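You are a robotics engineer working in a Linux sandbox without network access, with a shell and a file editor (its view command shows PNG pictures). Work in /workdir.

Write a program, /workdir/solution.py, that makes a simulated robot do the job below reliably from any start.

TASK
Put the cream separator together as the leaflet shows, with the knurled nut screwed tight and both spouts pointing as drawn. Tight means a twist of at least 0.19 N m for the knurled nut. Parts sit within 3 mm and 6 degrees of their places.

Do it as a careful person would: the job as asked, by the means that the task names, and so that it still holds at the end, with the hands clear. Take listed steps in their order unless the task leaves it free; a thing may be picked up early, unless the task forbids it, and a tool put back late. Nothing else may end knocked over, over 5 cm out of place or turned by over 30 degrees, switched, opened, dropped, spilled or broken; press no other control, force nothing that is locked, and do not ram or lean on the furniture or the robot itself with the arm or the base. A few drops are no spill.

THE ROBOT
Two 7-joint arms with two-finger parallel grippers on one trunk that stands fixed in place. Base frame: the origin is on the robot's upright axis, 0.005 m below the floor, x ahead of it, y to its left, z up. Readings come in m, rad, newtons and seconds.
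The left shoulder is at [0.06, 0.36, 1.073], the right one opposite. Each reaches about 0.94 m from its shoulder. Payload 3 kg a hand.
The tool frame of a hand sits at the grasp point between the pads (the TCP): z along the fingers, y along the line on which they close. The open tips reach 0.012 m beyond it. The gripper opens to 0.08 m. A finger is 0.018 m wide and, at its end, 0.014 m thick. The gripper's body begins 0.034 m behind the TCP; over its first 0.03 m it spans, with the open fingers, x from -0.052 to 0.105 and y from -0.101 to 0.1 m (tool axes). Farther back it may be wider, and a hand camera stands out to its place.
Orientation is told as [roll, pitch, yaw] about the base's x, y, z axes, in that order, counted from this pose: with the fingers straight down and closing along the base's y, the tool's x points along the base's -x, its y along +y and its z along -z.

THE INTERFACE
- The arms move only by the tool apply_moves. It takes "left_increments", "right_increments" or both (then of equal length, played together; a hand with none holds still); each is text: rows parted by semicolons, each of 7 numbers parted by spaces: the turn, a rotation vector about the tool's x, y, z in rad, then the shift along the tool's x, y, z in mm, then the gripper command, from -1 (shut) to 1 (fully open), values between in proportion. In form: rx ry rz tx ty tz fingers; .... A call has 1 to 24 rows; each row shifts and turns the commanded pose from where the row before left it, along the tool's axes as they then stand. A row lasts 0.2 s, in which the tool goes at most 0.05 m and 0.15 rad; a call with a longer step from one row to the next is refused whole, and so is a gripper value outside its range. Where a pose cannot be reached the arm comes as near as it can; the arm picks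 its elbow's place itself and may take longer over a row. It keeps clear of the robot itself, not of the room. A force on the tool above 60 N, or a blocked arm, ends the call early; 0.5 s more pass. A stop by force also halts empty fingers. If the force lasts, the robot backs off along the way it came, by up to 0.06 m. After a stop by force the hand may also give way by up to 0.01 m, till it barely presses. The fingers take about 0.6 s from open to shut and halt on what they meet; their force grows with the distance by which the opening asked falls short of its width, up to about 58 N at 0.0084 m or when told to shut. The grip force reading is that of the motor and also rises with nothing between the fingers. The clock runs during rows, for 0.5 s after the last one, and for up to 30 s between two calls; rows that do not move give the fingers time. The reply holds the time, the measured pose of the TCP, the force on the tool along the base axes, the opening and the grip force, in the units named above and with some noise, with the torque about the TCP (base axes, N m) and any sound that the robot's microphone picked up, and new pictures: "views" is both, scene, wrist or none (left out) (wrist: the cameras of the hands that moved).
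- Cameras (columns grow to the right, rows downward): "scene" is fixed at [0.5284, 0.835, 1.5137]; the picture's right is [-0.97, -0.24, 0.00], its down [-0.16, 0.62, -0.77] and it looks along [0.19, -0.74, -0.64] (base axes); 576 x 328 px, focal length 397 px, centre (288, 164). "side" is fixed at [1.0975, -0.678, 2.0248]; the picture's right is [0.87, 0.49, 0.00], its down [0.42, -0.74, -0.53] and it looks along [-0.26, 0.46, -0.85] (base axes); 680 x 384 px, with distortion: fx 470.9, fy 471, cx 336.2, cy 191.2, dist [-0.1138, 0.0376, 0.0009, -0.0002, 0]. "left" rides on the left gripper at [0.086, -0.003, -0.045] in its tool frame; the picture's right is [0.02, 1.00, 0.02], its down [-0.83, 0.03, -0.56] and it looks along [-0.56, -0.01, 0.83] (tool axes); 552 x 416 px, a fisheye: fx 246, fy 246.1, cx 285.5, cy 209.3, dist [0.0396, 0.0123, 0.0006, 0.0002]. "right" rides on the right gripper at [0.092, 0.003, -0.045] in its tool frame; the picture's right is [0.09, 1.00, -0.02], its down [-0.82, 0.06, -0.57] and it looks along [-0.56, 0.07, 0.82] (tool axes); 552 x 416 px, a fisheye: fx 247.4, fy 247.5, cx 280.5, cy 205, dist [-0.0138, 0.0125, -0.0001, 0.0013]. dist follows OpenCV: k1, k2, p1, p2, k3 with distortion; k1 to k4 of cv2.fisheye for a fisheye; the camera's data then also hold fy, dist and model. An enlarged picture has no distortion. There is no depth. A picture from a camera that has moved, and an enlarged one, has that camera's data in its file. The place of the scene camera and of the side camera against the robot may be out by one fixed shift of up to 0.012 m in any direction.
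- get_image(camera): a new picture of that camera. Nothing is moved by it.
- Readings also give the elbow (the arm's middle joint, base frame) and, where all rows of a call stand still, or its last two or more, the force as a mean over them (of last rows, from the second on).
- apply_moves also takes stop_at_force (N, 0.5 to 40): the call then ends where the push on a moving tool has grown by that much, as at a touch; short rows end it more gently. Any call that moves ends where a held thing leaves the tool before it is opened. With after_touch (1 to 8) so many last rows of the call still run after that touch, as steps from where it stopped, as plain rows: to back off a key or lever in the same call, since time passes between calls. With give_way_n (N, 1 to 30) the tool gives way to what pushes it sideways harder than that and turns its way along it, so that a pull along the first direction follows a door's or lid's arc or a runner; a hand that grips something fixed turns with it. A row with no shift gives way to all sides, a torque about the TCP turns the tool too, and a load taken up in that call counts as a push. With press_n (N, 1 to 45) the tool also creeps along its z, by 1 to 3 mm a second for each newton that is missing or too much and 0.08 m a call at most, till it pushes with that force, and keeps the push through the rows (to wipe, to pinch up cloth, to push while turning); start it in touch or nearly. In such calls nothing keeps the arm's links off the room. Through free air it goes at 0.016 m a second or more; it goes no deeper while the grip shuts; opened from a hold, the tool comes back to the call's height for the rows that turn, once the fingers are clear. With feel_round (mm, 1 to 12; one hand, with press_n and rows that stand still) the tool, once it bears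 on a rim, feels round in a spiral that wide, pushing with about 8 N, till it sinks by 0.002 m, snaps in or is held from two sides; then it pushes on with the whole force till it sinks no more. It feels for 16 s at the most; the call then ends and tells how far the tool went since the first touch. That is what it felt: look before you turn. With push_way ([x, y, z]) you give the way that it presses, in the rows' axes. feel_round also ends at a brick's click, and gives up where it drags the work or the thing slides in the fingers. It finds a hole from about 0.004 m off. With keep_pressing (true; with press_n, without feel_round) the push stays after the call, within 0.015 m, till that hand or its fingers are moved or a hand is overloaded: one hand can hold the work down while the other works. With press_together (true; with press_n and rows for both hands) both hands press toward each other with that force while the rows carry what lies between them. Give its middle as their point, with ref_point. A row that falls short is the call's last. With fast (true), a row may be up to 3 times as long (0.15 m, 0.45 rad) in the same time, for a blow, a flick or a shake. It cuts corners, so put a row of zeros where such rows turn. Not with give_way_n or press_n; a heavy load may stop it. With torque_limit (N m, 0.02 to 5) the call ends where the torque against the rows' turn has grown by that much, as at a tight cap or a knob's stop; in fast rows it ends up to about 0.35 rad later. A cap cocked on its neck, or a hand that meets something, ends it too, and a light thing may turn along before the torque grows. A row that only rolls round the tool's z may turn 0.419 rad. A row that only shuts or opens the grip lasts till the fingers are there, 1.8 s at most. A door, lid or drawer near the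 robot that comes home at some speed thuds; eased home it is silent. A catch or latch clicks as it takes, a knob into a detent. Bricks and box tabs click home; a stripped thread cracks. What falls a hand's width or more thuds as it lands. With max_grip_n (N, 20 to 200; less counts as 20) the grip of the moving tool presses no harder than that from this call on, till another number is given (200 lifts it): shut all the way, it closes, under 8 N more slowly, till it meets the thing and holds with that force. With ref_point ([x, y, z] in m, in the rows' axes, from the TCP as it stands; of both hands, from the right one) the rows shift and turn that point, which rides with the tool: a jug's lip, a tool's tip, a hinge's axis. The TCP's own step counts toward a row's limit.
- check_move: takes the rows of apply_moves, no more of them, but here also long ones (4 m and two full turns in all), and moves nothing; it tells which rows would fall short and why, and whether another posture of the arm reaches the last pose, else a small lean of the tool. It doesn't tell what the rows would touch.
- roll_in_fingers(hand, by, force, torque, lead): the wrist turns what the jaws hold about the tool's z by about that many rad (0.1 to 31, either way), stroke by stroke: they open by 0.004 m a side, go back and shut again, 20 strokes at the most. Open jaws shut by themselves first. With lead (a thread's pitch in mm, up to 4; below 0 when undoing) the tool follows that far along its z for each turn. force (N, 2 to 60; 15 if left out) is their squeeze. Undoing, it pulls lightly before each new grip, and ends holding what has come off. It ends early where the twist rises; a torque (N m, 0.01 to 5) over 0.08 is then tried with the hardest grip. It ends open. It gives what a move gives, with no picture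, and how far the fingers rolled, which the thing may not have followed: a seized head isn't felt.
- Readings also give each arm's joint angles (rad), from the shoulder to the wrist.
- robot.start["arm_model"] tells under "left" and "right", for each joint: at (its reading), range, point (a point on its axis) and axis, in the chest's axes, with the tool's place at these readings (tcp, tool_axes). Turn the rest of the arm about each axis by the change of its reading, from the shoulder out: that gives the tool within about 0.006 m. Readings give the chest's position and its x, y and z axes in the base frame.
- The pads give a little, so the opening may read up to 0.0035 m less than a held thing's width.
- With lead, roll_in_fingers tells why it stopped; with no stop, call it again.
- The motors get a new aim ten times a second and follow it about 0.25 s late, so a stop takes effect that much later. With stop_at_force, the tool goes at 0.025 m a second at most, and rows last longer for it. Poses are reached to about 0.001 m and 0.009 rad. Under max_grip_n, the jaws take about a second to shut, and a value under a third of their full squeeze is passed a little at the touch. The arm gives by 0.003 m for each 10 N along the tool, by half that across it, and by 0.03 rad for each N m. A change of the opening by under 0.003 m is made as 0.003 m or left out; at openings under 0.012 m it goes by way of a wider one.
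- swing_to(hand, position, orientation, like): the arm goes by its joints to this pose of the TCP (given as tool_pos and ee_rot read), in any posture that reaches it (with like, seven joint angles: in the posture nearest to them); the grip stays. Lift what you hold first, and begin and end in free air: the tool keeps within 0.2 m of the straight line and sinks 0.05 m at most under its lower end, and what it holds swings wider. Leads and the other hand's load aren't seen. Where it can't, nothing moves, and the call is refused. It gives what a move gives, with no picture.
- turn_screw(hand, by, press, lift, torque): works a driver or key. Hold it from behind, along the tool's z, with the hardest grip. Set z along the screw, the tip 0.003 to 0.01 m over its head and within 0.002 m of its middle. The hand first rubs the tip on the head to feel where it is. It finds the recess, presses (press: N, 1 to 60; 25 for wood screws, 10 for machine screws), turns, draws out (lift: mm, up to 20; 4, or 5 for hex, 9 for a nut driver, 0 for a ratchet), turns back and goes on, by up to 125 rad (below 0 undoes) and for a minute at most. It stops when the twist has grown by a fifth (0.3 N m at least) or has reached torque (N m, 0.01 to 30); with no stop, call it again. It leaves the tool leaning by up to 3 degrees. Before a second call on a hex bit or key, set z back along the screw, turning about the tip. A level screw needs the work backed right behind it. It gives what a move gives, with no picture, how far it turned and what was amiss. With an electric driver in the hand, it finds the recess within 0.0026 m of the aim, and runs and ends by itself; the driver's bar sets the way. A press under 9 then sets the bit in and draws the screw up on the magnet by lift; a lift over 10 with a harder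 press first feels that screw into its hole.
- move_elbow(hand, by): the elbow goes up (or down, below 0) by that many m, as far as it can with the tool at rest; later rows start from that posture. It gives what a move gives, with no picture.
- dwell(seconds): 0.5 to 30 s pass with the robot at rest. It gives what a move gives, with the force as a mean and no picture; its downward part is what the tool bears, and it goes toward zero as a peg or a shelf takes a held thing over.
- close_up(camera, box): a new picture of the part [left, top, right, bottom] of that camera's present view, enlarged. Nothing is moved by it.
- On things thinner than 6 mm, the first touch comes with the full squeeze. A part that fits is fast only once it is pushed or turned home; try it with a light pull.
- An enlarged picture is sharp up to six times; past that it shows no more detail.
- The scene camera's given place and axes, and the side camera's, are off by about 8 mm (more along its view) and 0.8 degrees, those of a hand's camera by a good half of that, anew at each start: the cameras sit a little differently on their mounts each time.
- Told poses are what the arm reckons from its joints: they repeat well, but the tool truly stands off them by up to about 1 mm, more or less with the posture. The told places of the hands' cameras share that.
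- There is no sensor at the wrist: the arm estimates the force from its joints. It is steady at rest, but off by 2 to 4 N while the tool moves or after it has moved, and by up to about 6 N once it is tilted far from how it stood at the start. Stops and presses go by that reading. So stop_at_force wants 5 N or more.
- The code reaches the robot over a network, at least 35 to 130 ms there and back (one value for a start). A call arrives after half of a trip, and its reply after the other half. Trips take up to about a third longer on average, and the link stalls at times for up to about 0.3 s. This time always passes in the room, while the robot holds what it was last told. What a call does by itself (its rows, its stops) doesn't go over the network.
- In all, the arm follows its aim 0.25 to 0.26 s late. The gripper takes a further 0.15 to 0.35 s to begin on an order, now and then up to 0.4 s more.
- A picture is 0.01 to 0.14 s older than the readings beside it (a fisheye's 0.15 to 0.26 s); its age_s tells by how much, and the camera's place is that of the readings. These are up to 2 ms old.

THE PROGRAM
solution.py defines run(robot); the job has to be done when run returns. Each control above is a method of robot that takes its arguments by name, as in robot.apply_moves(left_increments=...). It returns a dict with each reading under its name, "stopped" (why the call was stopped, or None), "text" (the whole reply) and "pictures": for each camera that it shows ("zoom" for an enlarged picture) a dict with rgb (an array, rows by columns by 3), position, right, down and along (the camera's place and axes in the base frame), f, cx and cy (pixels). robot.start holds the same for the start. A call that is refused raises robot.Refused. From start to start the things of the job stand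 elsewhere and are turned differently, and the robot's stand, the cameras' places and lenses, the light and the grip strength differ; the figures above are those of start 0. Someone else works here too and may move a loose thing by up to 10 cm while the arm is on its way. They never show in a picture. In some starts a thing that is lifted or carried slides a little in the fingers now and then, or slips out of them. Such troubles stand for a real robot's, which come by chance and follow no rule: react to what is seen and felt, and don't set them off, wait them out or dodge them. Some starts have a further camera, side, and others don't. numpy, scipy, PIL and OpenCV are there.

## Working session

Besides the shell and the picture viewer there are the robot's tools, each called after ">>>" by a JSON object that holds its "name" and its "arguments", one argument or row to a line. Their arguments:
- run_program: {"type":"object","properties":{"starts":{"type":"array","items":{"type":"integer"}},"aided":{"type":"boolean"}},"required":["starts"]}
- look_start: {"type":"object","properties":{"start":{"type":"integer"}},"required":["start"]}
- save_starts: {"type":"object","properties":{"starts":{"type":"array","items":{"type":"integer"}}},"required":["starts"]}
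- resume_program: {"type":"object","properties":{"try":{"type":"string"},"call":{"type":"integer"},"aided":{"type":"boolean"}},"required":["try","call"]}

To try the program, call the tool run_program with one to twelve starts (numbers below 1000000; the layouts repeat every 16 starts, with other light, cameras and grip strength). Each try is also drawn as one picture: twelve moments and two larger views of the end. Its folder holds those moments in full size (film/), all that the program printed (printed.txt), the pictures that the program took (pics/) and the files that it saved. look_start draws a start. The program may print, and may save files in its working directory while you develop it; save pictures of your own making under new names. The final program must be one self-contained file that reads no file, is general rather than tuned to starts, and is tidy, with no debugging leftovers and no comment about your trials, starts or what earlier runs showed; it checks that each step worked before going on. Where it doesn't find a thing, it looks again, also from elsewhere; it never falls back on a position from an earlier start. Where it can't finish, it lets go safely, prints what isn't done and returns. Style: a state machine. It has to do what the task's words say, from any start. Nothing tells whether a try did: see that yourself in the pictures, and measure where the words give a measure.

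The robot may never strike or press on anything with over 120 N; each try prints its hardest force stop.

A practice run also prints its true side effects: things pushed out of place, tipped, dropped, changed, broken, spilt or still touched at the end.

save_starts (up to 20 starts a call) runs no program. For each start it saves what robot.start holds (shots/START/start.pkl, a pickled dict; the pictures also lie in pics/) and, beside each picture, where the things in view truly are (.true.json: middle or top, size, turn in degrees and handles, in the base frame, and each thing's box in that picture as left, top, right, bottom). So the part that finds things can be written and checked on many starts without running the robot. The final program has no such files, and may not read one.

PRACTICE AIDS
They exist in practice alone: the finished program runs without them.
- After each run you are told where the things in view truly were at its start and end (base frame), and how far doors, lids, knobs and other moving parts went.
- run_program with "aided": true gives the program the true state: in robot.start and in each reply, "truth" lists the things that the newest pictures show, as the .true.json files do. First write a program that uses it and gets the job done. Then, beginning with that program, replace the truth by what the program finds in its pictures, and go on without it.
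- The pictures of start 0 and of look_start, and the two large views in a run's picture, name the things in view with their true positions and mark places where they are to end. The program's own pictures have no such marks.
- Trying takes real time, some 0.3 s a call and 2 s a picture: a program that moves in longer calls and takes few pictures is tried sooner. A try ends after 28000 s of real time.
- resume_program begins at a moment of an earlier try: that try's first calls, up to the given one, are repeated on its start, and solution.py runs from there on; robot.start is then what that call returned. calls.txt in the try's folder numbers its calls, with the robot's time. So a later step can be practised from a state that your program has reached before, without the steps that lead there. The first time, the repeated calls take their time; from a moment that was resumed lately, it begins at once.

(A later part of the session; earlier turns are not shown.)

>>> {"name": "run_program", "arguments": {
  "starts": [84,85,86,87,88,89,90,91],
  "aided": true
}}

```text
start 84: the program ran to its end; ended at 1300 s after 625 calls; force stops 0; side effects: none; picture: runs/086_start84/film.png
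truly, at the start (base frame, m): bowl bottom middle [0.802, -0.149, 0.766], turned -74.0 degrees; rubber ring middle [0.659, -0.235, 0.751]; cone disc middle [0.592, -0.162, 0.756], turned -86.0 degrees; cone disc middle [0.59, -0.233, 0.756], turned 134.0 degrees; cone disc middle [0.589, -0.305, 0.756], turned 61.0 degrees; cone disc middle [0.587, -0.376, 0.756], turned 67.0 degrees; top disc middle [0.661, -0.164, 0.763], turned -118.0 degrees; bowl hood middle [0.596, -0.041, 0.754], turned -68.0 degrees; milk spout middle [0.864, -0.318, 0.755], turned -55.0 degrees; cream spout middle [0.645, 0.304, 0.748], turned 57.0 degrees; float chamber middle [0.786, 0.108, 0.753], turned -65.0 degrees; float middle [0.67, 0.102, 0.745], turned -91.0 degrees; milk tank middle [0.783, 0.289, 0.768], turned -94.0 degrees; tap plug middle [0.659, -0.359, 0.779], turned 159.0 degrees; knurled nut middle [0.647, -0.301, 0.746], turned -72.0 degrees; drying board middle [0.624, -0.27, 0.748], turned -91.0 degrees
truly, at the end (base frame, m): bowl bottom middle [0.724, -0.035, 0.834], turned 77.0 degrees; cone disc middle [0.724, -0.035, 0.817], turned -86.0 degrees; cone disc middle [0.724, -0.035, 0.821], turned 124.0 degrees; cone disc middle [0.724, -0.035, 0.825], turned 64.0 degrees; cone disc middle [0.724, -0.035, 0.829], turned 94.0 degrees; top disc middle [0.724, -0.035, 0.84], turned -116.0 degrees; bowl hood middle [0.725, -0.035, 0.834], turned -80.0 degrees; milk spout middle [0.713, -0.005, 0.818], turned 110.0 degrees; cream spout middle [0.702, -0.059, 0.854], turned -131.0 degrees; float chamber middle [0.723, -0.034, 0.888], turned -85.0 degrees; float middle [0.722, -0.034, 0.893], turned -121.0 degrees; milk tank middle [0.723, -0.035, 0.941], turned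 -112.0 degrees; tap plug middle [0.724, -0.035, 0.947], turned 86.0 degrees
line_up: the bowl bottom isn't seen in the hand
line_up: the bowl bottom isn't seen in the hand
line_up: the bowl bottom isn't seen in the hand
approach: the bowl bottom is no longer where it was
take: the hand met something on its way to the cone disc
set_down: the right arm didn't get there (stopped in row 6 (right hand): the held thing left the tool; the commanded pose is now the measured one)
done 15, real 2289 s

start 85: the program ran to its end; ended at 887 s after 470 calls; force stops 0; side effects: none; picture: runs/086_start85/film.png
truly, at the start (base frame, m): bowl bottom middle [0.751, -0.285, 0.783], turned -137.0 degrees; rubber ring middle [0.551, -0.433, 0.768]; cone disc middle [0.496, -0.358, 0.774], turned -102.0 degrees; cone disc middle [0.489, -0.427, 0.774], turned -109.0 degrees; cone disc middle [0.482, -0.496, 0.774], turned -102.0 degrees; cone disc middle [0.475, -0.565, 0.774], turned 77.0 degrees; top disc middle [0.562, -0.364, 0.78], turned -168.0 degrees; bowl hood middle [0.592, -0.056, 0.772], turned -100.0 degrees; milk spout middle [0.66, 0.17, 0.773], turned -125.0 degrees; cream spout middle [0.781, -0.479, 0.766], turned 54.0 degrees; float chamber middle [0.844, 0.001, 0.77], turned -124.0 degrees; float middle [0.695, -0.008, 0.763], turned -90.0 degrees; milk tank middle [0.843, 0.18, 0.785], turned -91.0 degrees; tap plug middle [0.568, -0.562, 0.796], turned 147.0 degrees; knurled nut middle [0.54, -0.514, 0.764], turned -92.0 degrees; drying board middle [0.519, -0.465, 0.766], turned -96.0 degrees
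truly, at the end (base frame, m): bowl bottom middle [0.68, -0.191, 0.85], turned -171.0 degrees; rubber ring middle [0.681, -0.192, 0.825]; cone disc middle [0.68, -0.191, 0.833], turned -98.0 degrees; cone disc middle [0.68, -0.191, 0.836], turned -98.0 degrees; cone disc middle [0.68, -0.191, 0.841], turned -91.0 degrees; cone disc middle [0.68, -0.191, 0.845], turned 119.0 degrees; top disc middle [0.68, -0.191, 0.856], turned -166.0 degrees; bowl hood middle [0.68, -0.191, 0.85], turned -130.0 degrees; milk spout middle [0.672, -0.161, 0.834], turned 106.0 degrees; cream spout middle [0.659, -0.214, 0.869], turned -134.0 degrees; float chamber middle [0.68, -0.192, 0.901], turned -137.0 degrees; float middle [0.679, -0.192, 0.906], turned -112.0 degrees; milk tank middle [0.679, -0.192, 0.953], turned -112.0 degrees; tap plug middle [0.68, -0.192, 0.959], turned -104.0 degrees; knurled nut middle [0.68, -0.191, 0.879], turned -72.0 degrees; drying board middle [0.519, -0.464, 0.766], turned -96.0 degrees
done 15, real 1401 s

start 86: the program ran to its end; ended at 1106 s after 557 calls; force stops 0; side effects: none; picture: runs/086_start86/film.png
truly, at the start (base frame, m): bowl bottom middle [0.847, -0.061, 0.783], turned -55.0 degrees; rubber ring middle [0.696, -0.184, 0.768]; cone disc middle [0.616, -0.129, 0.774], turned 1.0 degrees; cone disc middle [0.63, -0.197, 0.774], turned 7.0 degrees; cone disc middle [0.644, -0.265, 0.774], turned -62.0 degrees; cone disc middle [0.658, -0.333, 0.774], turned -27.0 degrees; top disc middle [0.682, -0.116, 0.78], turned -93.0 degrees; bowl hood middle [0.608, -0.019, 0.772], turned -109.0 degrees; milk spout middle [0.617, 0.287, 0.773], turned -104.0 degrees; cream spout middle [0.918, -0.231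, 0.765], turned 73.0 degrees; float chamber middle [0.795, 0.184, 0.77], turned -70.0 degrees; float middle [0.6, 0.068, 0.763], turned -88.0 degrees; milk tank middle [0.778, 0.333, 0.785], turned -99.0 degrees; tap plug middle [0.723, -0.32, 0.796], turned -174.0 degrees; knurled nut middle [0.716, -0.255, 0.764], turned -43.0 degrees; drying board middle [0.67, -0.225, 0.766], turned -78.0 degrees
truly, at the end (base frame, m): bowl bottom middle [0.745, -0.003, 0.85], turned -95.0 degrees; rubber ring middle [0.745, -0.003, 0.825]; cone disc middle [0.745, -0.003, 0.832], turned -20.0 degrees; cone disc middle [0.745, -0.003, 0.836], turned 10.0 degrees; cone disc middle [0.745, -0.003, 0.84], turned -80.0 degrees; cone disc middle [0.745, -0.003, 0.844], turned -20.0 degrees; top disc middle [0.745, -0.003, 0.854], turned -110.0 degrees; bowl hood middle [0.745, -0.004, 0.85], turned -134.0 degrees; milk spout middle [0.728, 0.023, 0.834], turned 122.0 degrees; cream spout middle [0.731, -0.032, 0.869], turned -116.0 degrees; float chamber middle [0.746, -0.004, 0.901], turned -84.0 degrees; float middle [0.747, -0.004, 0.906], turned -82.0 degrees; milk tank middle [0.745, -0.004, 0.953], turned -123.0 degrees; tap plug middle [0.746, -0.003, 0.959], turned -88.0 degrees; knurled nut middle [0.745, -0.003, 0.879], turned 29.0 degrees
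carry: the left arm didn't get there (stopped in row 4 (left hand): the held thing left the tool; the commanded pose is now the measured one)
carry: the left arm didn't get there (stopped in row 7 (left hand): the held thing left the tool; the commanded pose is now the measured one)
take: the milk spout didn't come up with the hand
done 15, real 2185 s

start 87: the program ran to its end; ended at 958 s after 503 calls; force stops 0; side effects: none; picture: runs/086_start87/film.png
truly, at the start (base frame, m): bowl bottom middle [0.856, -0.279, 0.773], turned -91.0 degrees; rubber ring middle [0.641, -0.309, 0.757]; cone disc middle [0.606, -0.215, 0.763], turned 157.0 degrees; cone disc middle [0.576, -0.283, 0.763], turned -141.0 degrees; cone disc middle [0.546, -0.35, 0.763], turned -33.0 degrees; cone disc middle [0.515, -0.417, 0.763], turned -132.0 degrees; top disc middle [0.671, -0.244, 0.77], turned -66.0 degrees; bowl hood middle [0.606, -0.052, 0.762], turned -117.0 degrees; milk spout middle [0.783, -0.438, 0.762], turned 112.0 degrees; cream spout middle [0.873, 0.262, 0.755], turned 84.0 degrees; float chamber middle [0.865, 0.061, 0.76], turned -121.0 degrees; float middle [0.669, -0.008, 0.752], turned -122.0 degrees; milk tank middle [0.699, 0.189, 0.775], turned -105.0 degrees; tap plug middle [0.57, -0.43, 0.787], turned -61.0 degrees; knurled nut middle [0.62, -0.386, 0.753], turned 113.0 degrees; drying board middle [0.593, -0.331, 0.755], turned -114.0 degrees
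truly, at the end (base frame, m): bowl bottom middle [0.734, -0.12, 0.844], turned -54.0 degrees; rubber ring middle [0.735, -0.119, 0.818]; cone disc middle [0.734, -0.12, 0.826], turned 139.0 degrees; cone disc middle [0.734, -0.12, 0.831], turned -144.0 degrees; cone disc middle [0.734, -0.119, 0.836], turned -37.0 degrees; cone disc middle [0.734, -0.119, 0.84], turned -127.0 degrees; top disc middle [0.734, -0.119, 0.851], turned -67.0 degrees; bowl hood middle [0.734, -0.119, 0.845], turned -157.0 degrees; milk spout middle [0.725, -0.087, 0.827], turned 107.0 degrees; cream spout middle [0.712, -0.145, 0.865], turned -133.0 degrees; float chamber middle [0.734, -0.119, 0.899], turned -150.0 degrees; float middle [0.733, -0.119, 0.904], turned -77.0 degrees; milk tank middle [0.733, -0.12, 0.954], turned -132.0 degrees; tap plug middle [0.734, -0.12, 0.96], turned -104.0 degrees; knurled nut middle [0.734, -0.12, 0.875], turned -67.0 degrees
approach: the milk tank is no longer where it was
done 15, real 1430 s

start 88: the program ran to its end; ended at 885 s after 442 calls; force stops 0; side effects: none; picture: runs/086_start88/film.png
truly, at the start (base frame, m): bowl bottom middle [0.854, -0.154, 0.78], turned -122.0 degrees; rubber ring middle [0.672, -0.262, 0.762]; cone disc middle [0.594, -0.181, 0.769], turned 142.0 degrees; cone disc middle [0.594, -0.262, 0.769], turned 125.0 degrees; cone disc middle [0.594, -0.343, 0.769], turned 20.0 degrees; cone disc middle [0.594, -0.424, 0.769], turned -177.0 degrees; top disc middle [0.672, -0.181, 0.776], turned -101.0 degrees; bowl hood middle [0.598, 0.092, 0.767], turned -71.0 degrees; milk spout middle [0.621, 0.315, 0.768], turned -88.0 degrees; cream spout middle [0.89, -0.295, 0.759],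 turned 79.0 degrees; float chamber middle [0.87, 0.158, 0.764], turned -102.0 degrees; float middle [0.719, 0.136, 0.756], turned -98.0 degrees; milk tank middle [0.847, 0.415, 0.782], turned -69.0 degrees; tap plug middle [0.675, -0.397, 0.795], turned 34.0 degrees; knurled nut middle [0.649, -0.326, 0.757], turned 171.0 degrees; drying board middle [0.633, -0.302, 0.76], turned -90.0 degrees
truly, at the end (base frame, m): bowl bottom middle [0.725, -0.003, 0.857], turned -100.0 degrees; rubber ring middle [0.725, -0.002, 0.828]; cone disc middle [0.725, -0.002, 0.837], turned 153.0 degrees; cone disc middle [0.725, -0.002, 0.842], turned 123.0 degrees; cone disc middle [0.725, -0.002, 0.847], turned 33.0 degrees; cone disc middle [0.725, -0.002, 0.851], turned -147.0 degrees; top disc middle [0.725, -0.002, 0.863], turned -87.0 degrees; bowl hood middle [0.725, -0.003, 0.856], turned -87.0 degrees; milk spout middle [0.708, 0.029, 0.839], turned 119.0 degrees; cream spout middle [0.707, -0.035, 0.88], turned -121.0 degrees; float chamber middle [0.724, -0.003, 0.918], turned -118.0 degrees; float middle [0.724, -0.004, 0.923], turned -117.0 degrees; milk tank middle [0.723, -0.003, 0.978], turned -98.0 degrees; tap plug middle [0.724, -0.003, 0.985], turned 89.0 degrees; knurled nut middle [0.725, -0.003, 0.891], turned -104.0 degrees
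done 15, real 1371 s

start 89: the program ran to its end; ended at 901 s after 469 calls; force stops 0; side effects: none; picture: runs/086_start89/film.png
truly, at the start (base frame, m): bowl bottom middle [0.849, -0.038, 0.774], turned -94.0 degrees; rubber ring middle [0.688, -0.114, 0.758]; cone disc middle [0.613, -0.05, 0.764], turned -71.0 degrees; cone disc middle [0.62, -0.123, 0.764], turned 57.0 degrees; cone disc middle [0.626, -0.196, 0.764], turned 57.0 degrees; cone disc middle [0.633, -0.27, 0.764], turned 153.0 degrees; top disc middle [0.684, -0.043, 0.77], turned -72.0 degrees; bowl hood middle [0.621, 0.169, 0.762], turned -90.0 degrees; milk spout middle [0.834, -0.167, 0.763], turned 152.0 degrees; cream spout middle [0.578, 0.435, 0.755], turned -94.0 degrees; float chamber middle [0.839, 0.165, 0.76], turned -107.0 degrees; float middle [0.643, 0.307, 0.752], turned -88.0 degrees; milk tank middle [0.765, 0.454, 0.776], turned -83.0 degrees; tap plug middle [0.701, -0.283, 0.788], turned 149.0 degrees; knurled nut middle [0.702, -0.174, 0.753], turned 42.0 degrees; drying board middle [0.658, -0.157, 0.756], turned -85.0 degrees
truly, at the end (base frame, m): bowl bottom middle [0.715, 0.095, 0.845], turned -89.0 degrees; rubber ring middle [0.716, 0.095, 0.818]; cone disc middle [0.715, 0.095, 0.826], turned -75.0 degrees; cone disc middle [0.715, 0.095, 0.831], turned 75.0 degrees; cone disc middle [0.715, 0.095, 0.835], turned 75.0 degrees; cone disc middle [0.715, 0.095, 0.839], turned 165.0 degrees; top disc middle [0.715, 0.095, 0.85], turned -75.0 degrees; bowl hood middle [0.715, 0.095, 0.845], turned -107.0 degrees; milk spout middle [0.694, 0.122, 0.828], turned 128.0 degrees; cream spout middle [0.702, 0.065, 0.865], turned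 -112.0 degrees; float chamber middle [0.715, 0.097, 0.9], turned -115.0 degrees; float middle [0.715, 0.098, 0.905], turned -111.0 degrees; milk tank middle [0.715, 0.096, 0.955], turned -115.0 degrees; tap plug middle [0.715, 0.097, 0.961], turned 97.0 degrees; knurled nut middle [0.715, 0.095, 0.875], turned 165.0 degrees
approach: the cream spout is no longer where it was
done 15, real 1486 s

start 90: the program ran to its end; ended at 906 s after 445 calls; force stops 0; side effects: none; picture: runs/086_start90/film.png
truly, at the start (base frame, m): bowl bottom middle [0.915, -0.177, 0.773], turned -136.0 degrees; rubber ring middle [0.702, -0.376, 0.756]; cone disc middle [0.618, -0.307, 0.763], turned -9.0 degrees; cone disc middle [0.626, -0.386, 0.763], turned 75.0 degrees; cone disc middle [0.634, -0.465, 0.763], turned 6.0 degrees; cone disc middle [0.642, -0.545, 0.763], turned 176.0 degrees; top disc middle [0.694, -0.299, 0.77], turned -160.0 degrees; bowl hood middle [0.636, -0.084, 0.761], turned -53.0 degrees; milk spout middle [0.834, -0.348, 0.762], turned -62.0 degrees; cream spout middle [0.665, 0.21, 0.753], turned 50.0 degrees; float chamber middle [0.857, 0.061, 0.758], turned -98.0 degrees; float middle [0.648, 0.007, 0.75], turned -95.0 degrees; milk tank middle [0.839, 0.226, 0.776], turned -80.0 degrees; tap plug middle [0.71, -0.559, 0.788], turned -43.0 degrees; knurled nut middle [0.692, -0.468, 0.751], turned -115.0 degrees; drying board middle [0.668, -0.422, 0.754], turned -84.0 degrees
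truly, at the end (base frame, m): bowl bottom middle [0.755, -0.124, 0.85], turned -159.0 degrees; rubber ring middle [0.754, -0.123, 0.821]; cone disc middle [0.755, -0.124, 0.83], turned -9.0 degrees; cone disc middle [0.755, -0.124, 0.835], turned 81.0 degrees; cone disc middle [0.755, -0.124, 0.84], turned 21.0 degrees; cone disc middle [0.755, -0.124, 0.844], turned -159.0 degrees; top disc middle [0.755, -0.124, 0.856], turned -159.0 degrees; bowl hood middle [0.755, -0.123, 0.849], turned -82.0 degrees; milk spout middle [0.738, -0.092, 0.832], turned 120.0 degrees; cream spout middle [0.739, -0.156, 0.872], turned -118.0 degrees; float chamber middle [0.755, -0.124, 0.91], turned -106.0 degrees; float middle [0.759, -0.123, 0.915], turned -97.0 degrees; milk tank middle [0.754, -0.124, 0.969], turned -113.0 degrees; tap plug middle [0.755, -0.124, 0.976], turned -89.0 degrees; knurled nut middle [0.755, -0.124, 0.883], turned 23.0 degrees
done 15, real 1405 s

start 91: the program ran to its end; ended at 1120 s after 542 calls; force stops 0; side effects: none; picture: runs/086_start91/film.png
truly, at the start (base frame, m): bowl bottom middle [0.583, 0.009, 0.788], turned -79.0 degrees; rubber ring middle [0.696, -0.185, 0.771]; cone disc middle [0.605, -0.123, 0.778], turned 12.0 degrees; cone disc middle [0.621, -0.2, 0.778], turned -150.0 degrees; cone disc middle [0.638, -0.278, 0.778], turned -97.0 degrees; cone disc middle [0.654, -0.355, 0.778], turned -159.0 degrees; top disc middle [0.679, -0.107, 0.784], turned -101.0 degrees; bowl hood middle [0.856, -0.012, 0.775], turned -116.0 degrees; milk spout middle [0.906, -0.162, 0.777], turned 70.0 degrees; cream spout middle [0.59, 0.382, 0.768], turned -55.0 degrees; float chamber middle [0.781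, 0.198, 0.773], turned -78.0 degrees; float middle [0.576, 0.116, 0.765], turned -118.0 degrees; milk tank middle [0.787, 0.418, 0.79], turned -61.0 degrees; tap plug middle [0.72, -0.361, 0.803], turned -67.0 degrees; knurled nut middle [0.711, -0.277, 0.766], turned -138.0 degrees; drying board middle [0.667, -0.231, 0.769], turned -78.0 degrees
truly, at the end (base frame, m): bowl bottom middle [0.708, 0.036, 0.864], turned -94.0 degrees; rubber ring middle [0.707, 0.035, 0.835]; cone disc middle [0.708, 0.036, 0.845], turned 11.0 degrees; cone disc middle [0.708, 0.036, 0.849], turned -139.0 degrees; cone disc middle [0.708, 0.036, 0.854], turned -79.0 degrees; cone disc middle [0.708, 0.036, 0.858], turned -139.0 degrees; top disc middle [0.708, 0.036, 0.87], turned -109.0 degrees; bowl hood middle [0.708, 0.036, 0.863], turned -117.0 degrees; milk spout middle [0.686, 0.064, 0.846], turned 128.0 degrees; cream spout middle [0.695, 0.003, 0.886], turned -111.0 degrees; float chamber middle [0.707, 0.036, 0.923], turned -63.0 degrees; float middle [0.708, 0.036, 0.929], turned -136.0 degrees; milk tank middle [0.707, 0.035, 0.982], turned -98.0 degrees; tap plug middle [0.708, 0.036, 0.989], turned -86.0 degrees; knurled nut middle [0.708, 0.036, 0.897], turned 37.0 degrees
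take: the top disc didn't come up with the hand
carry: the left arm didn't get there (stopped in row 13 (left hand): the held thing left the tool; the commanded pose is now the measured one)
look_for: the float chamber wasn't found
approach: the milk tank is no longer where it was
done 15, real 1673 s
```

```bash
cd /workdir/dev; ls ../runs | tail -12; wc -l src/*; cat t26.py; cat t34.py; cat lg.py
```

```text
082_start61
083_start61
084_start61
085_start61
086_start84
086_start85
086_start86
086_start87
086_start88
086_start89
086_start90
086_start91
   105 src/10_geometry.py
   308 src/20_shapes.py
   442 src/30_vision.py
   258 src/40_hand.py
   976 src/50_job.py
  2089 total
import glob,pickle,numpy as np,sys
np.set_printoptions(precision=0,suppress=True)
for f in sorted(glob.glob('/workdir/runs/%s*/views.pkl'%sys.argv[1])):
    V=pickle.load(open(f,'rb')); out={}; ax=None
    for r in V:
        T={t['name']:t for t in r['truth']}
        if r['state']=='check' and r['part'][0]=='knurled nut' and 'knurled nut' in T: ax=np.array(T['knurled nut']['centre'][:2])
        if ax is not None and r['part'] and r['part'][0] in('float','milk tank','tap plug') and r['state'] in('check','line_up') and (r['part'][0],r['state'])!=('float','line_up'):
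            d=lambda n:'%s%d'%((np.array(T[n]['centre'][:2])-ax)*1e3+0.01,T[n]['yaw']) if n in T else '-'
            out[r['part'][0][-4:]+r['state'][0]]=(d('float')+'/'+d('float chamber')).replace('.','').replace('[ ','[').replace('  ',' ')
    print(f.split('/')[3][4:],*['%s %s |'%kv for kv in out.items()])
import pickle,sys,numpy as np
V=pickle.load(open(f'/workdir/runs/{sys.argv[1]}/views.pkl','rb'))
for name in sys.argv[2:]:
    last=None
    for r in V:
        for t in r['truth']:
            if t['name']==name:
                c=np.array(t['centre'])
                if last is None or np.linalg.norm(c-last[0])>0.002: print(name,'last seen',last and last[1],'now',r['n'],r['state'],c)
                last=(c,r['n'])
"""lg.py RUN FROM_PATTERN [lines] : condensed log"""
import sys,re
L=open(f'/workdir/runs/{sys.argv[1]}/log.txt').read().split('\n')
i=next((i for i,l in enumerate(L) if re.search(sys.argv[2],l)),0); out=[]
for l in L[i:]:
    l=re.sub(r' +',' ',l).replace("{'stop_at_force': 6.0}",'feel').replace("{'stop_at_force': 8}",'feel8').replace("{'max_grip_n': 200}",'jaw').replace('TRUE-seen','T')
    l=re.sub(r", 'push_way': \[[^]]*\]",'',l).replace("{'stop_at_force': 6}",'feel').replace("{'stop_at_force': 25}",'rise').replace("{'max_grip_n': 40}",'jaw40')
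    l=re.sub(r'stopped in row \d+ \(\w+ hand\): ','',l)
    m=re.match(r' fit(#\d+) \d ([a-z ]+).* m(-?[\d.]+)',l)
    if m and out and out[-1][0]==m.group(1,2):
        if float(m[3])>=out[-1][1] or ' 2 ' in l[:14]: out[-1]=(m.group(1,2),float(m[3]),l)
        continue
    out.append((m.group(1,2) if m else None,float(m[3]) if m else 0,l))
for o in out[:int(sys.argv[3]) if len(sys.argv)>3 else 60]: print(o[2][:200])
```

```bash
cd /workdir/dev; python3 t26.py 086; cat src/50_job.py | sed -n 1,480p
```

```text
start84 loatc [-1 2]-120/[-1 1]-85 | tankl [-1 2]-120/[-1 1]-85 | tankc [-1 2]-120/[0 1]-85 | plugl [-1 2]-120/[0 1]-85 | plugc [-2 1]-121/[-1 1]-85 |
start85 loatc [0 -1]-112/[1 0]-137 | tankl [0 -1]-112/[1 0]-137 | tankc [0 -1]-112/[1 0]-137 | plugl [0 -1]-112/[1 0]-137 | plugc [-1 -1]-112/[0 -1]-137 |
start86 loatc [2 -1]-82/[1 -1]-84 | tankl [2 -1]-82/[1 -1]-84 | tankc [2 -1]-82/[1 0]-84 | plugl [2 -1]-82/[1 0]-84 | plugc [2 -1]-82/[1 -1]-84 |
start87 loatc [-2 2]-77/[-1 2]-150 | tankl [-2 2]-77/[-1 2]-150 | tankc [-1 1]-77/[0 1]-150 | plugl [-1 1]-77/[0 1]-150 | plugc [-1 1]-77/[0 1]-150 |
start88 loatc [0 0]-117/[1 0]-118 | tankl [0 0]-117/[1 0]-118 | tankc [0 0]-117/[1 0]-118 | plugl [0 0]-117/[1 0]-118 | plugc [-1 -1]-117/[-1 0]-118 |
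start89 loatc [0 2]-111/[0 2]-115 | tankl [0 2]-111/[0 2]-115 | tankc [0 2]-111/[-1 2]-115 | plugl [0 2]-111/[-1 2]-115 | plugc [0 3]-111/[0 2]-115 |
start90 loatc [1 1]-109/[1 1]-112 | tankl [1 1]-109/[1 1]-112 | tankc [1 1]-109/[1 1]-112 | plugl [1 1]-109/[1 1]-112 | plugc [4 1]-97/[0 0]-106 |
start91 loatc [0 1]-136/[-1 2]-63 | tankl [0 1]-136/[-1 2]-63 | tankc [0 1]-136/[-1 2]-63 | plugl [0 1]-136/[-1 2]-63 | plugc [0 0]-136/[-1 0]-63 |
# ---------------------------------------------------------------------------------------------
# The job
# ---------------------------------------------------------------------------------------------

@dataclass(eq=False)
class Step:
    """One picture of the leaflet. Heights are those of the part's foot, in mm over the table."""
    shape: Shape
    onto: Shape                     # the part that centres it
    seat: float
    clear: float                    # above this height it passes over all that is built
    slack: float = 0.0              # so much higher it may stand till the nut has drawn it down


STEPS = [
    Step(BOWL, BASE, 72, 88),
    Step(RING, BOWL, 80.4, 158),
    *(Step(DISC, BOWL, 82 + 4.35 * i, 146, 0.75 * i) for i in range(4)),
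    Step(TOP_DISC, BOWL, 99.4, 146, 2.5),
    Step(HOOD, BOWL, 84, 146),
    Step(NUT, BOWL, 134, 146),
    Step(MILK, BASE, 66, 146),
    Step(CREAM, MILK, 112, 146),
    Step(CHAMBER, CREAM, 142, 148),
    Step(FLOAT, CHAMBER, 155, 188),
    Step(TANK, CHAMBER, 182, 188),
    Step(PLUG, TANK, 186, 261),
]
SPINDLE_FLATS, OVER_BOWL_RIM, RING_RELEASE = 84, 89.8, 96.7
THREAD_START, TUBE_TOP, PLUG_ENTERED = 139, 146, 209.5
LEVELS = {DISC: 19, TOP_DISC: 19, RING: 19, NUT: 10, PLUG: 10}      # on the drying board
ALL_LEVELS = np.array([0, 10, 19])
SUPPORTS = {DISC: [(0, 0, 13, 37), *product((-19, 19), (-92, -55, -17, 20), (26,), (10,))],
            TOP_DISC: [(0, 0, 13, 37), (-225, 0, 13, 37)],
            RING: [(x, 0, 19, 19) for x in (-24, 0, 24)]}           # columns: x, y, radius, top
ALL_ROUND = np.radians(np.arange(0, 360, 7.5))
USUAL_TABLE = 0.74
SURVEY_SPOTS = [(0.6, 0.15), (0.86, 0.15), (0.86, 0.45), (0.6, 0.45)]       # mirrored on the right
BASE_VIEWS = [(0.34, 0, 0.3, 0), (0.21, 1.3, 0, 0), (0.3, 0.7, -0.3, 0), (0.2, 0.2, -0.15, 0.1),
              (0.18, 0, 0, 0), (0.2, -0.2, -0.15, -0.1), (0.3, -0.7, -0.3, 0), (0.21, -1.3, 0, 0)]
LOOKING_HEIGHTS = (0.08, 0.02)      # of the fingertips over a part that is about to be taken
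FULL_GRIP = 200
RING_SQUEEZE = 0.0016
PLUG_PUSH = 50                      # newtons, as the plug is a push fit
RING_LEAN = 0.5                     # keeps the hand off the bowl's tube when it lays the ring in
NUT_TORQUE, NUT_PITCH = 0.32, 1.5   # well over the 0.19 N m asked, as the torque reading is coarse
DOUBTFUL = 0.3                      # the match of a bent or half hidden thing
SEEN = 0.35                         # the least match for a thing where it is expected
FOUND = 0.45                        # the least match for a thing anywhere else
SURE = 0.7                          # a match that needs no second look
MOST_TWIST = 0.075                  # against the heading that the leaflet draws
MOST_SETBACKS = 12                  # in one step


@dataclass(eq=False)
class Grip:
    hand: Hand
    hold: Hold
    tool: np.ndarray                # the tool's pose when the jaws shut
    held: np.ndarray                # the part's pose in the tool frame
    opening: float                  # the jaws' opening on the way in
    shut: bool = False              # they have been shut on the part and not opened since

    def over(self, part, gap):
        """The tool's pose raised till the fingertips are that far above the part."""
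        return shift(z=part.top + TIP + gap - self.tool[2, 3]) @ self.tool


class Assembly:
    """The state machine. Each state is a method that returns the next state."""

    def __init__(self, robot):
        self.robot = robot
        self.hands = [Hand(robot, "right"), Hand(robot, "left")]
        self.hand = self.hands[0]
        self.size, self.table = MM, USUAL_TABLE
        self.heading = 0.0          # of the base
        self.rails = None           # heading of the drying board and of the rails under the ring
        self.table_top = None       # the area between the parts, which is known to be table
        self.drawn = {}             # headings on the leaflet, counted from the base's
        self.first_seen = {}        # the first pictures of the table, by hand and spot
        self.todo, self.to_review = list(STEPS), [MILK, CREAM]
        self.built, self.loose, self.fixtures = [], [], []
        self.part = self.grip = self.goal = None
        self.setbacks, self.failed_grips = 0, []
        self.tight = False          # the nut has been felt to be tight

    def run(self):
        state = self.find_base
        while state:
            state = self.advance(state)

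    def advance(self, state):
        try:
            return state()
        except (Setback, self.robot.Refused) as trouble:
            print(f"{state.__name__}: {trouble}")
            return None if state == self.finish else self.again(self.recover)

    def again(self, state):
        """Counts a setback, and goes on with the state unless there have been too many."""
        self.setbacks += 1
        return state if self.setbacks <= MOST_SETBACKS else self.finish

    # ----- Helpers -----

    @property
    def step(self):
        return self.todo[0]

    @property
    def holding(self):
        """Whether a part is in the fingers. The ring is too soft to be felt: it is taken to be."""
        grip = self.grip
        return bool(grip and grip.shut and (grip.hand.squeezing or self.part.shape is RING))

    def obstacles(self, *without, floor=0.0):
        rows = [[0.7, 0.0, 2.0, self.table + floor]]
        inside = any(body.shape in (FLOAT, PLUG) and apart(body.pose, self.built[0].pose) < 0.01
                     for body in without)
        for body in self.loose if inside else self.built + self.loose:
            if body not in without:
                rows += columns(body)
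        return np.array(rows + self.fixtures)

    def built_part(self, shape):
        return next(body for body in self.built if body.shape is shape)

    def neighbours(self, body):
        return [other for other in self.built + self.loose
                if other is not self.part and apart(other.pose, body.pose) < 0.2]

    def use(self, hand):
        """Makes this the working hand and gets the other one out of its way."""
        for other in self.hands:
            if other is not hand and apart(other.aim, other.rest) > 0.02:
                self.hand = other
                self.travel(other.rest)
        self.hand = hand

    def nearest_hand(self, place):
        return min(self.hands, key=lambda hand: np.linalg.norm(hand.shoulder - place)
                   - 0.05 * (hand is self.hand))

    def travel(self, goal):
        """Takes the hand to the goal; by way of its rest, if the shoulder has to be unwound."""
        hand = self.hand
        if hand.wound_up and not self.holding:
            hand.move(*self.way_over(hand.rest))
            if hand.pose[2, 3] > self.table + 0.35:
                hand.unwind()
        if not hand.move(*self.way_over(goal)):
            raise Setback(f"the {hand.side} arm didn't get there ({hand.reply['stopped'] or 'out of reach'})")

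    def way_over(self, goal):
        """Poses up to the goal that clear all in between. A part is carried no higher than need be."""
        hand = self.hand
        way, points, floor = hand.way_to(goal), hand.hull(hand.opening), 90 * self.size
        if self.holding and self.grip.hand is hand:
            points = np.vstack([points, apply(self.grip.held, self.part.hull)])
            way[:-1] = [shift(z=min(0.0, hand.aim[2, 3] - tool[2, 3])) @ tool for tool in way[:-1]]
            floor = (60 if self.part.shape is RING else 15) * self.size
        obstacles, heights = self.obstacles(floor=floor), []
        for tool in way:
            beside, above = gaps(np.vstack([apply(tool, points), hand.forearm(tool)]), obstacles)
            heights.append(tool[2, 3] + max(0.0, 0.02 - above[beside < 0.02].min()))
        index = np.arange(len(way))
        heights = (heights - 0.04 * np.maximum(abs(index[:, None] - index) - 1, 0)).max(1)
        return [hand.drawn_in(shift(z=z - tool[2, 3]) @ tool) for tool, z in zip(way, heights)] + [goal]

    def view_of(self, target, distance, radius, yaw=0.0, pitch=0.0, aside=0.0):
        """Goes to look at a target, from as near to the asked side as the arm reaches."""
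        hand = self.hand
        hand.jaw, obstacles = WIDE_OPEN, self.obstacles()
        for more, share in product((0, 0.07, 0.15, 0.25), (1, 0.7, 0.4, 0)):
            for back in np.arange(0, 0.85 - 0.5 * share, 0.05):
                tool = hand.viewpoint(target, distance + more, hand.bearing(target) + yaw * share,
                                      pitch - back, aside)
                if hand.strain(tool) < 0.6 and hand.room(tool, WIDE_OPEN, obstacles) > 0.015:
                    self.travel(tool)
                    return hand.look(target, radius)
        raise OutOfSight(f"the {hand.side} hand can't get a view of the place")

    def tool_at(self, height):
        """The tool's pose with the held part on the separator's axis, its foot at that height."""
        return self.goal @ shift(z=height * self.size) @ inverse(self.grip.held)

    def foot_height(self):
        return ((self.hand.pose @ self.grip.held)[2, 3] - self.goal[2, 3]) / self.size

    # ----- Getting to know the scene -----

    def find_base(self):
        self.use(self.hands[0])
        for y in (-0.05, -0.25, 0.12):
            spot = np.array([0.72, y + 0.01 * self.setbacks, self.table])
            view = self.view_of(spot, 0.52, 0.27, -0.4, 0.2)
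            found = [body for size in np.arange(0.88, 1.13, 0.04) * MM
                     for body in candidates(view, [Body(BASE, standing(spot), size)], 0.3, 1)]
            best = best_of(found, 0.45)
            if best:
                self.built, self.size = [best], best.size
                return self.measure_base
        raise Setback("the separator's base wasn't found")

    def measure_base(self):
        """A hand views the base from several sides, and its own fingers, which calibrates it."""
        self.use(next(hand for hand in self.hands if hand.base is None))
        hand, base = self.hand, self.built[0]
        first = hand is self.hands[0]
        sightings = []
        for distance, yaw, pitch, aside in BASE_VIEWS:
            view = self.view_of(apply(base.drawing, UP * 55), distance, 0.025 + 0.25 * distance,
                                yaw + 0.05 * self.setbacks, pitch, aside)
            sizes = base.size * (1 + steps(0.08 if sightings else 0.12, 0.02))
            seen = search(view, [Body(BASE, base.pose, size) for size in sizes], 0.025)
            seen = refine([view], seen, UPRIGHT)
            if seen.match > SEEN:
                base = seen if first and not sightings else base
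                sightings.append((view, seen))
        views = [view for view, _ in sightings]
        if len(views) < len(BASE_VIEWS) - 2:
            raise Setback("the base wasn't seen well enough")
        hand.mount, base, _ = calibrate(sightings, hand.told_mount, base)
        mount, base, error = calibrate(sightings + self.see_fingers(), hand.told_mount, base)
        hand.mount = mount if error < 2 else hand.told_mount
        if error >= 2:
            raise Setback("the views of the base don't agree")
        hand.base = base
        if not first:
            return self.survey
        for view in views:
            view.eye = view.tool @ hand.mount
        bolts = best_heading(views, Body(BOLTS, base.pose, base.size), np.pi / 2)
        bolts = refine(views, bolts, ON_ITS_AXIS)
        self.built, self.size = [base], base.size
        self.heading, self.table = heading_of(bolts.pose), base.pose[2, 3]
        return self.read_leaflet

    def see_fingers(self):
        hand, sightings = self.hand, []
        for side in (-1, 1):
            view = hand.look(apply(hand.pose, (0, side * 0.05, -0.008)), 0.03)
            view.gripper = []
            seen = search(view, [Body(FINGERS, view.tool, MM)], 0.004, axes=view.eye[:3, :3])
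            sightings.append((view, refine([view], seen, UPRIGHT)))
        return [(view, seen) for view, seen in sightings if seen.match > SEEN]

    def read_leaflet(self):
        """Finds the leaflet's view from above and reads the spouts' directions off it."""
        behind = standing(place_of(self.built[0].pose), self.heading)
        for y, yaw, pitch in ((-0.08, -0.3, 0), (0.0, 0.3, 0.2), (-0.2, -0.7, 0.2), (0.15, 0, -0.2)):
            sheet = behind @ shift(0.28, y, 0.04) @ turn(y=-np.pi / 3)
            view = self.view_of(place_of(sheet), 0.42, 0.16, yaw + 0.1 * self.setbacks, pitch)
            plan = best_of([body for size in np.arange(0.24, 0.35, 0.015) * MM
                            for body in candidates(view, [Body(PLAN, sheet, size)], 0.2, 1)], 0.25)
            if plan is None:
                continue
            view = self.view_of(plan.middle, 0.3, 0.05, yaw, pitch)
            sizes = plan.size * (1 + steps(0.08, 0.02))
            plan = search(view, [Body(PLAN, plan.pose, size) for size in sizes], 0.012)
            plan = refine([view], plan, (0.01, 0.01, 0.01, 0.02, 0.05, 0.15), (), (5, 4, 2.5, 2))
            drawn = {shape: drawn_direction(view, plan, shape.colour) for shape in (MILK, CREAM)}
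            if plan.match > SEEN and None not in drawn.values():
                self.drawn = {**drawn, PLUG: np.pi / 2}
                face = apply(plan.pose, grid(np.arange(0, 0.3, 0.05), np.arange(-0.04, 0.42, 0.04)))
                self.fixtures += [[x + 0.025, y, 0.04, z] for x, y, z in face]
                return self.measure_base
        raise Setback("the spouts' directions couldn't be read off the leaflet")

    def overview(self, hand, x, y):
        """A picture of the table round a spot, always from the same place."""
        self.use(hand)
        spot = np.array([x, y, self.table + 0.03])
        return self.view_of(spot, 0.48, 0.21, -hand.bearing(spot), 1.04 - 1.15 * x)

    def survey(self):
        """Looks the table over and notes where each loose part stands."""
        wanted, found = [step.shape for step in self.todo], []
        for hand in sorted(self.hands, key=lambda hand: hand is not self.hand):
            for x, y in np.multiply(SURVEY_SPOTS, (1, hand.outward)) - (0, 0.02):
                view = self.overview(hand, x, y)
                self.first_seen.setdefault((hand, x, y), deepcopy(view))
                for shape in dict.fromkeys(wanted):
                    guess = Body(shape, shift(x, y, self.table + LEVELS.get(shape, 0) * self.size), self.size)
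                    found += candidates(view, upright(guess), 0.22, 8 if shape in LEVELS else 2, self.built)
        known, self.loose = self.loose, []

        def doubt(body):
            return -body.match - any(old.shape is body.shape and apart(old.pose, body.pose) < 0.005 for old in known)

        for body in sorted(found, key=doubt):
            if body.shape in wanted and body.match > SEEN and stands_free(body, self.loose):
                with suppress(OutOfSight):
                    seen = body if body.match > SURE else self.confirm([body])
                    if seen.match > FOUND:
                        wanted.remove(seen.shape)
                        self.loose.append(seen)
        return self.map_board if self.rails is None else self.choose

    def map_board(self):
        """Tells from the parts on the drying board where it is, with its pegs and rails."""
        discs = [place_of(body.pose) for body in self.loose if body.shape is DISC]
        if len(discs) < 2:
            raise Setback("the drying board wasn't found")
        self.rails = np.median([np.arctan2(b[1] - a[1], b[0] - a[0])
                                for a, b in product(discs, discs) if b[1] > a[1]])
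        self.table_top = Delaunay([body.middle[:2] for body in self.built + self.loose])
        for body in self.loose:
            for x, y, radius, top in SUPPORTS.get(body.shape, ()):
                place = apply(standing(body.middle, self.rails), np.array([x, y, 0]) * self.size)
                self.fixtures.append([*place[:2], radius * self.size, self.table + top * self.size])
        return self.choose

    def confirm(self, guesses):
        """Looks at a doubtful find from two sides. Gives it as it lies; a match of 0 rules it out."""
        body = guesses[0]
        self.use(self.nearest_hand(body.middle))
        views = [self.view_of(body.middle, 0.2 + body.extent, body.extent + 0.03, yaw + 0.1 * self.setbacks)
                 for yaw in (0.6, -1.0)]
        others = self.neighbours(body)
        seen = locate(views, guesses, others)
        if tilt_of(seen.pose) < 0.1:
            stands = refine(views, seen.straightened(), UPRIGHT, others)
            seen = stands if stands.match > seen.match - 0.05 else seen
        rests = -0.006 < seen.bottom - self.table < 0.1 and stands_free(seen, others)
        return seen if rests and has_its_colour(views[0], seen) else seen.at(seen.pose)

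    def look_for(self):
        """Looks for the part that is due: round its last place first, then all over the table."""
        shape, last = self.step.shape, self.built[0]
        if self.part and self.part.shape is shape:
            last = self.part
            self.loose = [body for body in self.loose if body is not last]
            if apart(last.pose, self.built[0].pose) < 0.1 and self.seen_on_seat():
                return self.check
        finds = []
        for guesses in self.leads(Body(shape, shift(*last.middle[:2], self.table), self.size)):
            with suppress(OutOfSight):
                finds.append(self.confirm(guesses))
            if best_of(finds, FOUND):
                break
        seen = best_of(finds, DOUBTFUL if shape is RING or self.setbacks > 2 else FOUND)
        if seen is None:
            raise Setback(f"the {shape.name} wasn't found")
        self.part = seen
        self.loose.append(seen)
        return self.choose

    def leads(self, lost):
        """Guesses at a lost part, place by place: standing nearby, fallen over, standing anywhere."""
        yield from self.standing_round(lost)
        spots = sorted(self.first_seen, key=lambda spot: apart(shift(*spot[1:]), lost.pose))
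        tried = []
        for hand, x, y in spots:
            places = new_things(self.overview(hand, x, y), self.first_seen[hand, x, y],
                                lost.centred((x, y, self.table + 0.02)), self.built + self.loose)
            for place in sorted(places, key=lambda place: np.linalg.norm(place - lost.middle)):
                if all(np.linalg.norm(place - other) > 0.015 for other in tried):
                    tried.append(place)
                    yield tumbled(lost.centred(place))
        for _, x, y in spots:
            yield from self.standing_round(lost.at(shift(x, y, self.table)))

    def standing_round(self, body):
        self.use(self.nearest_hand(body.middle))
        view = self.view_of(body.middle, 0.42, 0.19, 0.5 * np.sin(2 * self.setbacks - 2), 0.25)
        guesses = [guess for level in ALL_LEVELS * self.size
                   for guess in upright(body.at(shift(z=level) @ body.pose))]
        found = candidates(view, guesses, 0.2, 12, self.built + self.loose)
        return [[find] + [guess for guess in tumbled(find) if 0.1 < tilt_of(guess.pose) < 0.4]
                for find in sorted(found, key=lambda find: -find.match)[:2] if find.match > 0.55]

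    def seen_on_seat(self):
        self.goal = standing(place_of(self.hand.base.pose), heading_of(self.part.pose))
        seated = self.part.at(self.goal @ shift(z=self.step.seat * self.size))
        below = self.built[-1]      # a disc that is already on must not be taken for the lost one
        seen = self.inspect(seated, below.middle[2] + 0.0022 if below.shape is seated.shape else 0.0)
        return seen and seen.match > (SEEN if seen.shape is RING else FOUND)

    # ----- Taking a part -----

    def grips(self, hand, part, hold, yaws):
        """Ways to take a part by a hold, each with a cost. The yaws turn about the part's axis."""
        shape = part.shape
        opening = min(WIDE_OPEN, hold.width * part.size + (0.012 if shape is RING else 0.016))
        fingers = shift(z=TIP) @ FINGERS_DOWN
        if tilt_of(part.pose) < 0.2 and not hold.radius:    # the jaws will set it straight
            part = part.straightened()

        def grip(taken, carried):
            return Grip(hand, hold, part.pose @ taken, inverse(carried), opening)

        for yaw in (0, np.pi) if shape is PLUG and not hold.angle else yaws:
            centre = standing(UP * hold.z * part.size, yaw) @ turn(y=-hold.angle)
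            if not hold.radius:
                for lean in steps(shape.lean, 0.075):
                    height = TIP * np.cos(lean) + 0.008 * abs(np.sin(lean)) - 0.006 * np.sin(hold.angle)
                    tool = centre @ shift(z=height) @ turn(y=lean) @ FINGERS_DOWN
                    yield 3 * abs(lean), grip(tool, tool)
                continue
            for side in (-1, 1):
                wall = centre @ shift(y=side * hold.radius * part.size)
                if shape is RING:
                    for cost, stance in self.ring_stances(part, yaw, side):
                        yield cost, grip(wall @ stance @ fingers, wall @ turn(x=-side * RING_LEAN) @ fingers)
                elif not shape.period or abs(wrapped(yaw + side * np.pi / 2)) > 0.55:
                    for lean in np.arange(0, 0.31, 0.05):
                        yield 12 * lean, grip(wall @ turn(x=-side * lean) @ fingers, wall @ fingers)

    def ring_stances(self, ring, yaw, side):
        """How the fingertips get round the ring and miss its rails, each way with a cost.

        Beside the rails they lean, and the outer one comes first, as it scoops the ring up.
        """
        across = abs(np.cos(heading_of(ring.pose) + yaw - self.rails))
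        if across < 0.05 or not self.on_rails(ring):
            return [(0, shift())]
        return [(12 * (0.35 - lean), turn(x=-side * lean) @ shift(y=-side * 0.002))
                for lean in (0.35, 0.3, 0.25, 0.2) if across > 0.95]

    def on_rails(self, part):
        return part.shape is RING and abs(part.bottom - self.table - LEVELS[RING] * self.size) < 0.005

    def plan_seating(self, grip):
        """What it costs to put the gripped part on, and the heading at which that is best done."""
        hand, step = grip.hand, self.step
        drawn = self.heading + self.drawn.get(step.shape, 0.0)
        options = []
        for off in np.radians(np.arange(-180, 180, 15)):
            axis = standing(place_of(hand.base.pose), drawn + off)
            tools = [axis @ shift(z=height * self.size) @ inverse(grip.held)
                     for height in (step.seat - 3, step.clear + 30)]
            cost = max(hand.strain(tool) for tool in tools)
            cost += 0.1 * abs(hand.twist(tools[0]) - hand.twist(grip.tool))
            if step.shape.period and abs(wrapped(off, step.shape.period)) > 0.01:
                cost += 3 + abs(wrapped(off, step.shape.period))
            options.append((cost, drawn + off))
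        return min(options)

    def plan_grip(self, part, obstacles):
        """The best grip that has room, or None."""
        obstacles = obstacles[gaps(part.middle[None], obstacles)[0][0] < 0.35]
        tilt = tilt_of(part.pose)
        yaws = ALL_ROUND + self.rails - heading_of(part.pose)
        if tilt > 0.2:                                      # the jaws are to close along a level line
            yaws = np.arctan2(part.pose[2, 1], part.pose[2, 0]) + ALL_ROUND[abs(np.sin(ALL_ROUND)) < 0.2 / tilt]
        options = [(cost + max(hand.strain(grip.tool), hand.strain(shift(z=0.12) @ grip.tool))
                    + 0.2 * (hand is not self.hand) + 3 * (hold.angle > 0), grip)
                   for hand, hold in product(self.hands, part.shape.holds) if abs(hold.angle - tilt) < 1.2
                   for cost, grip in self.grips(hand, part, hold, yaws) if grip.tool[2, 2] < -0.7]
        best, least = None, np.inf
        for cost, grip in sorted(options, key=lambda option: option[0]):
            if cost >= least:
                break
            room = grip.hand.room(grip.tool, grip.opening, obstacles)
            if room < 0.003 - 0.001 * min(self.setbacks, 6):
                continue
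            cost += 0.02 / min(room, 0.012) - 0.02 / 0.012
            cost += self.drawbacks(part, grip) if cost < least else 0
            if cost < least:
                best, least = grip, cost
        return best

    def drawbacks(self, part, grip):
        """The costs of a grip that has failed before, meets neighbours or can't reach the seat."""
        others = [body for body in self.built + self.loose
                  if body is not part and 0.01 < apart(body.pose, part.pose) < 0.2]
        eyes = [place_of(grip.over(part, gap) @ grip.hand.mount) for gap in LOOKING_HEIGHTS]
        failures = sum(np.linalg.norm(turn_of(inverse(tool) @ grip.tool)) < 0.5 for tool in self.failed_grips)
        touches = not clear_of(apply(grip.tool, grip.hand.hull(grip.opening)), others, MM)
        cost = 2 * failures + 4 * touches + 2 * sum(part.share_hidden(eye, others) for eye in eyes)
        return cost + (min(self.plan_seating(grip)[0], 8) if grip.hold is self.step.shape.hold else 0)

    def choose(self):
        """Picks the next part and its grip, or a part that has to be moved aside first."""
        parts = [body for body in self.loose if body.shape is self.step.shape]
        if not parts:
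            return self.look_for
        parts.sort(key=lambda body: apart(body.pose, self.built[0].pose))
```

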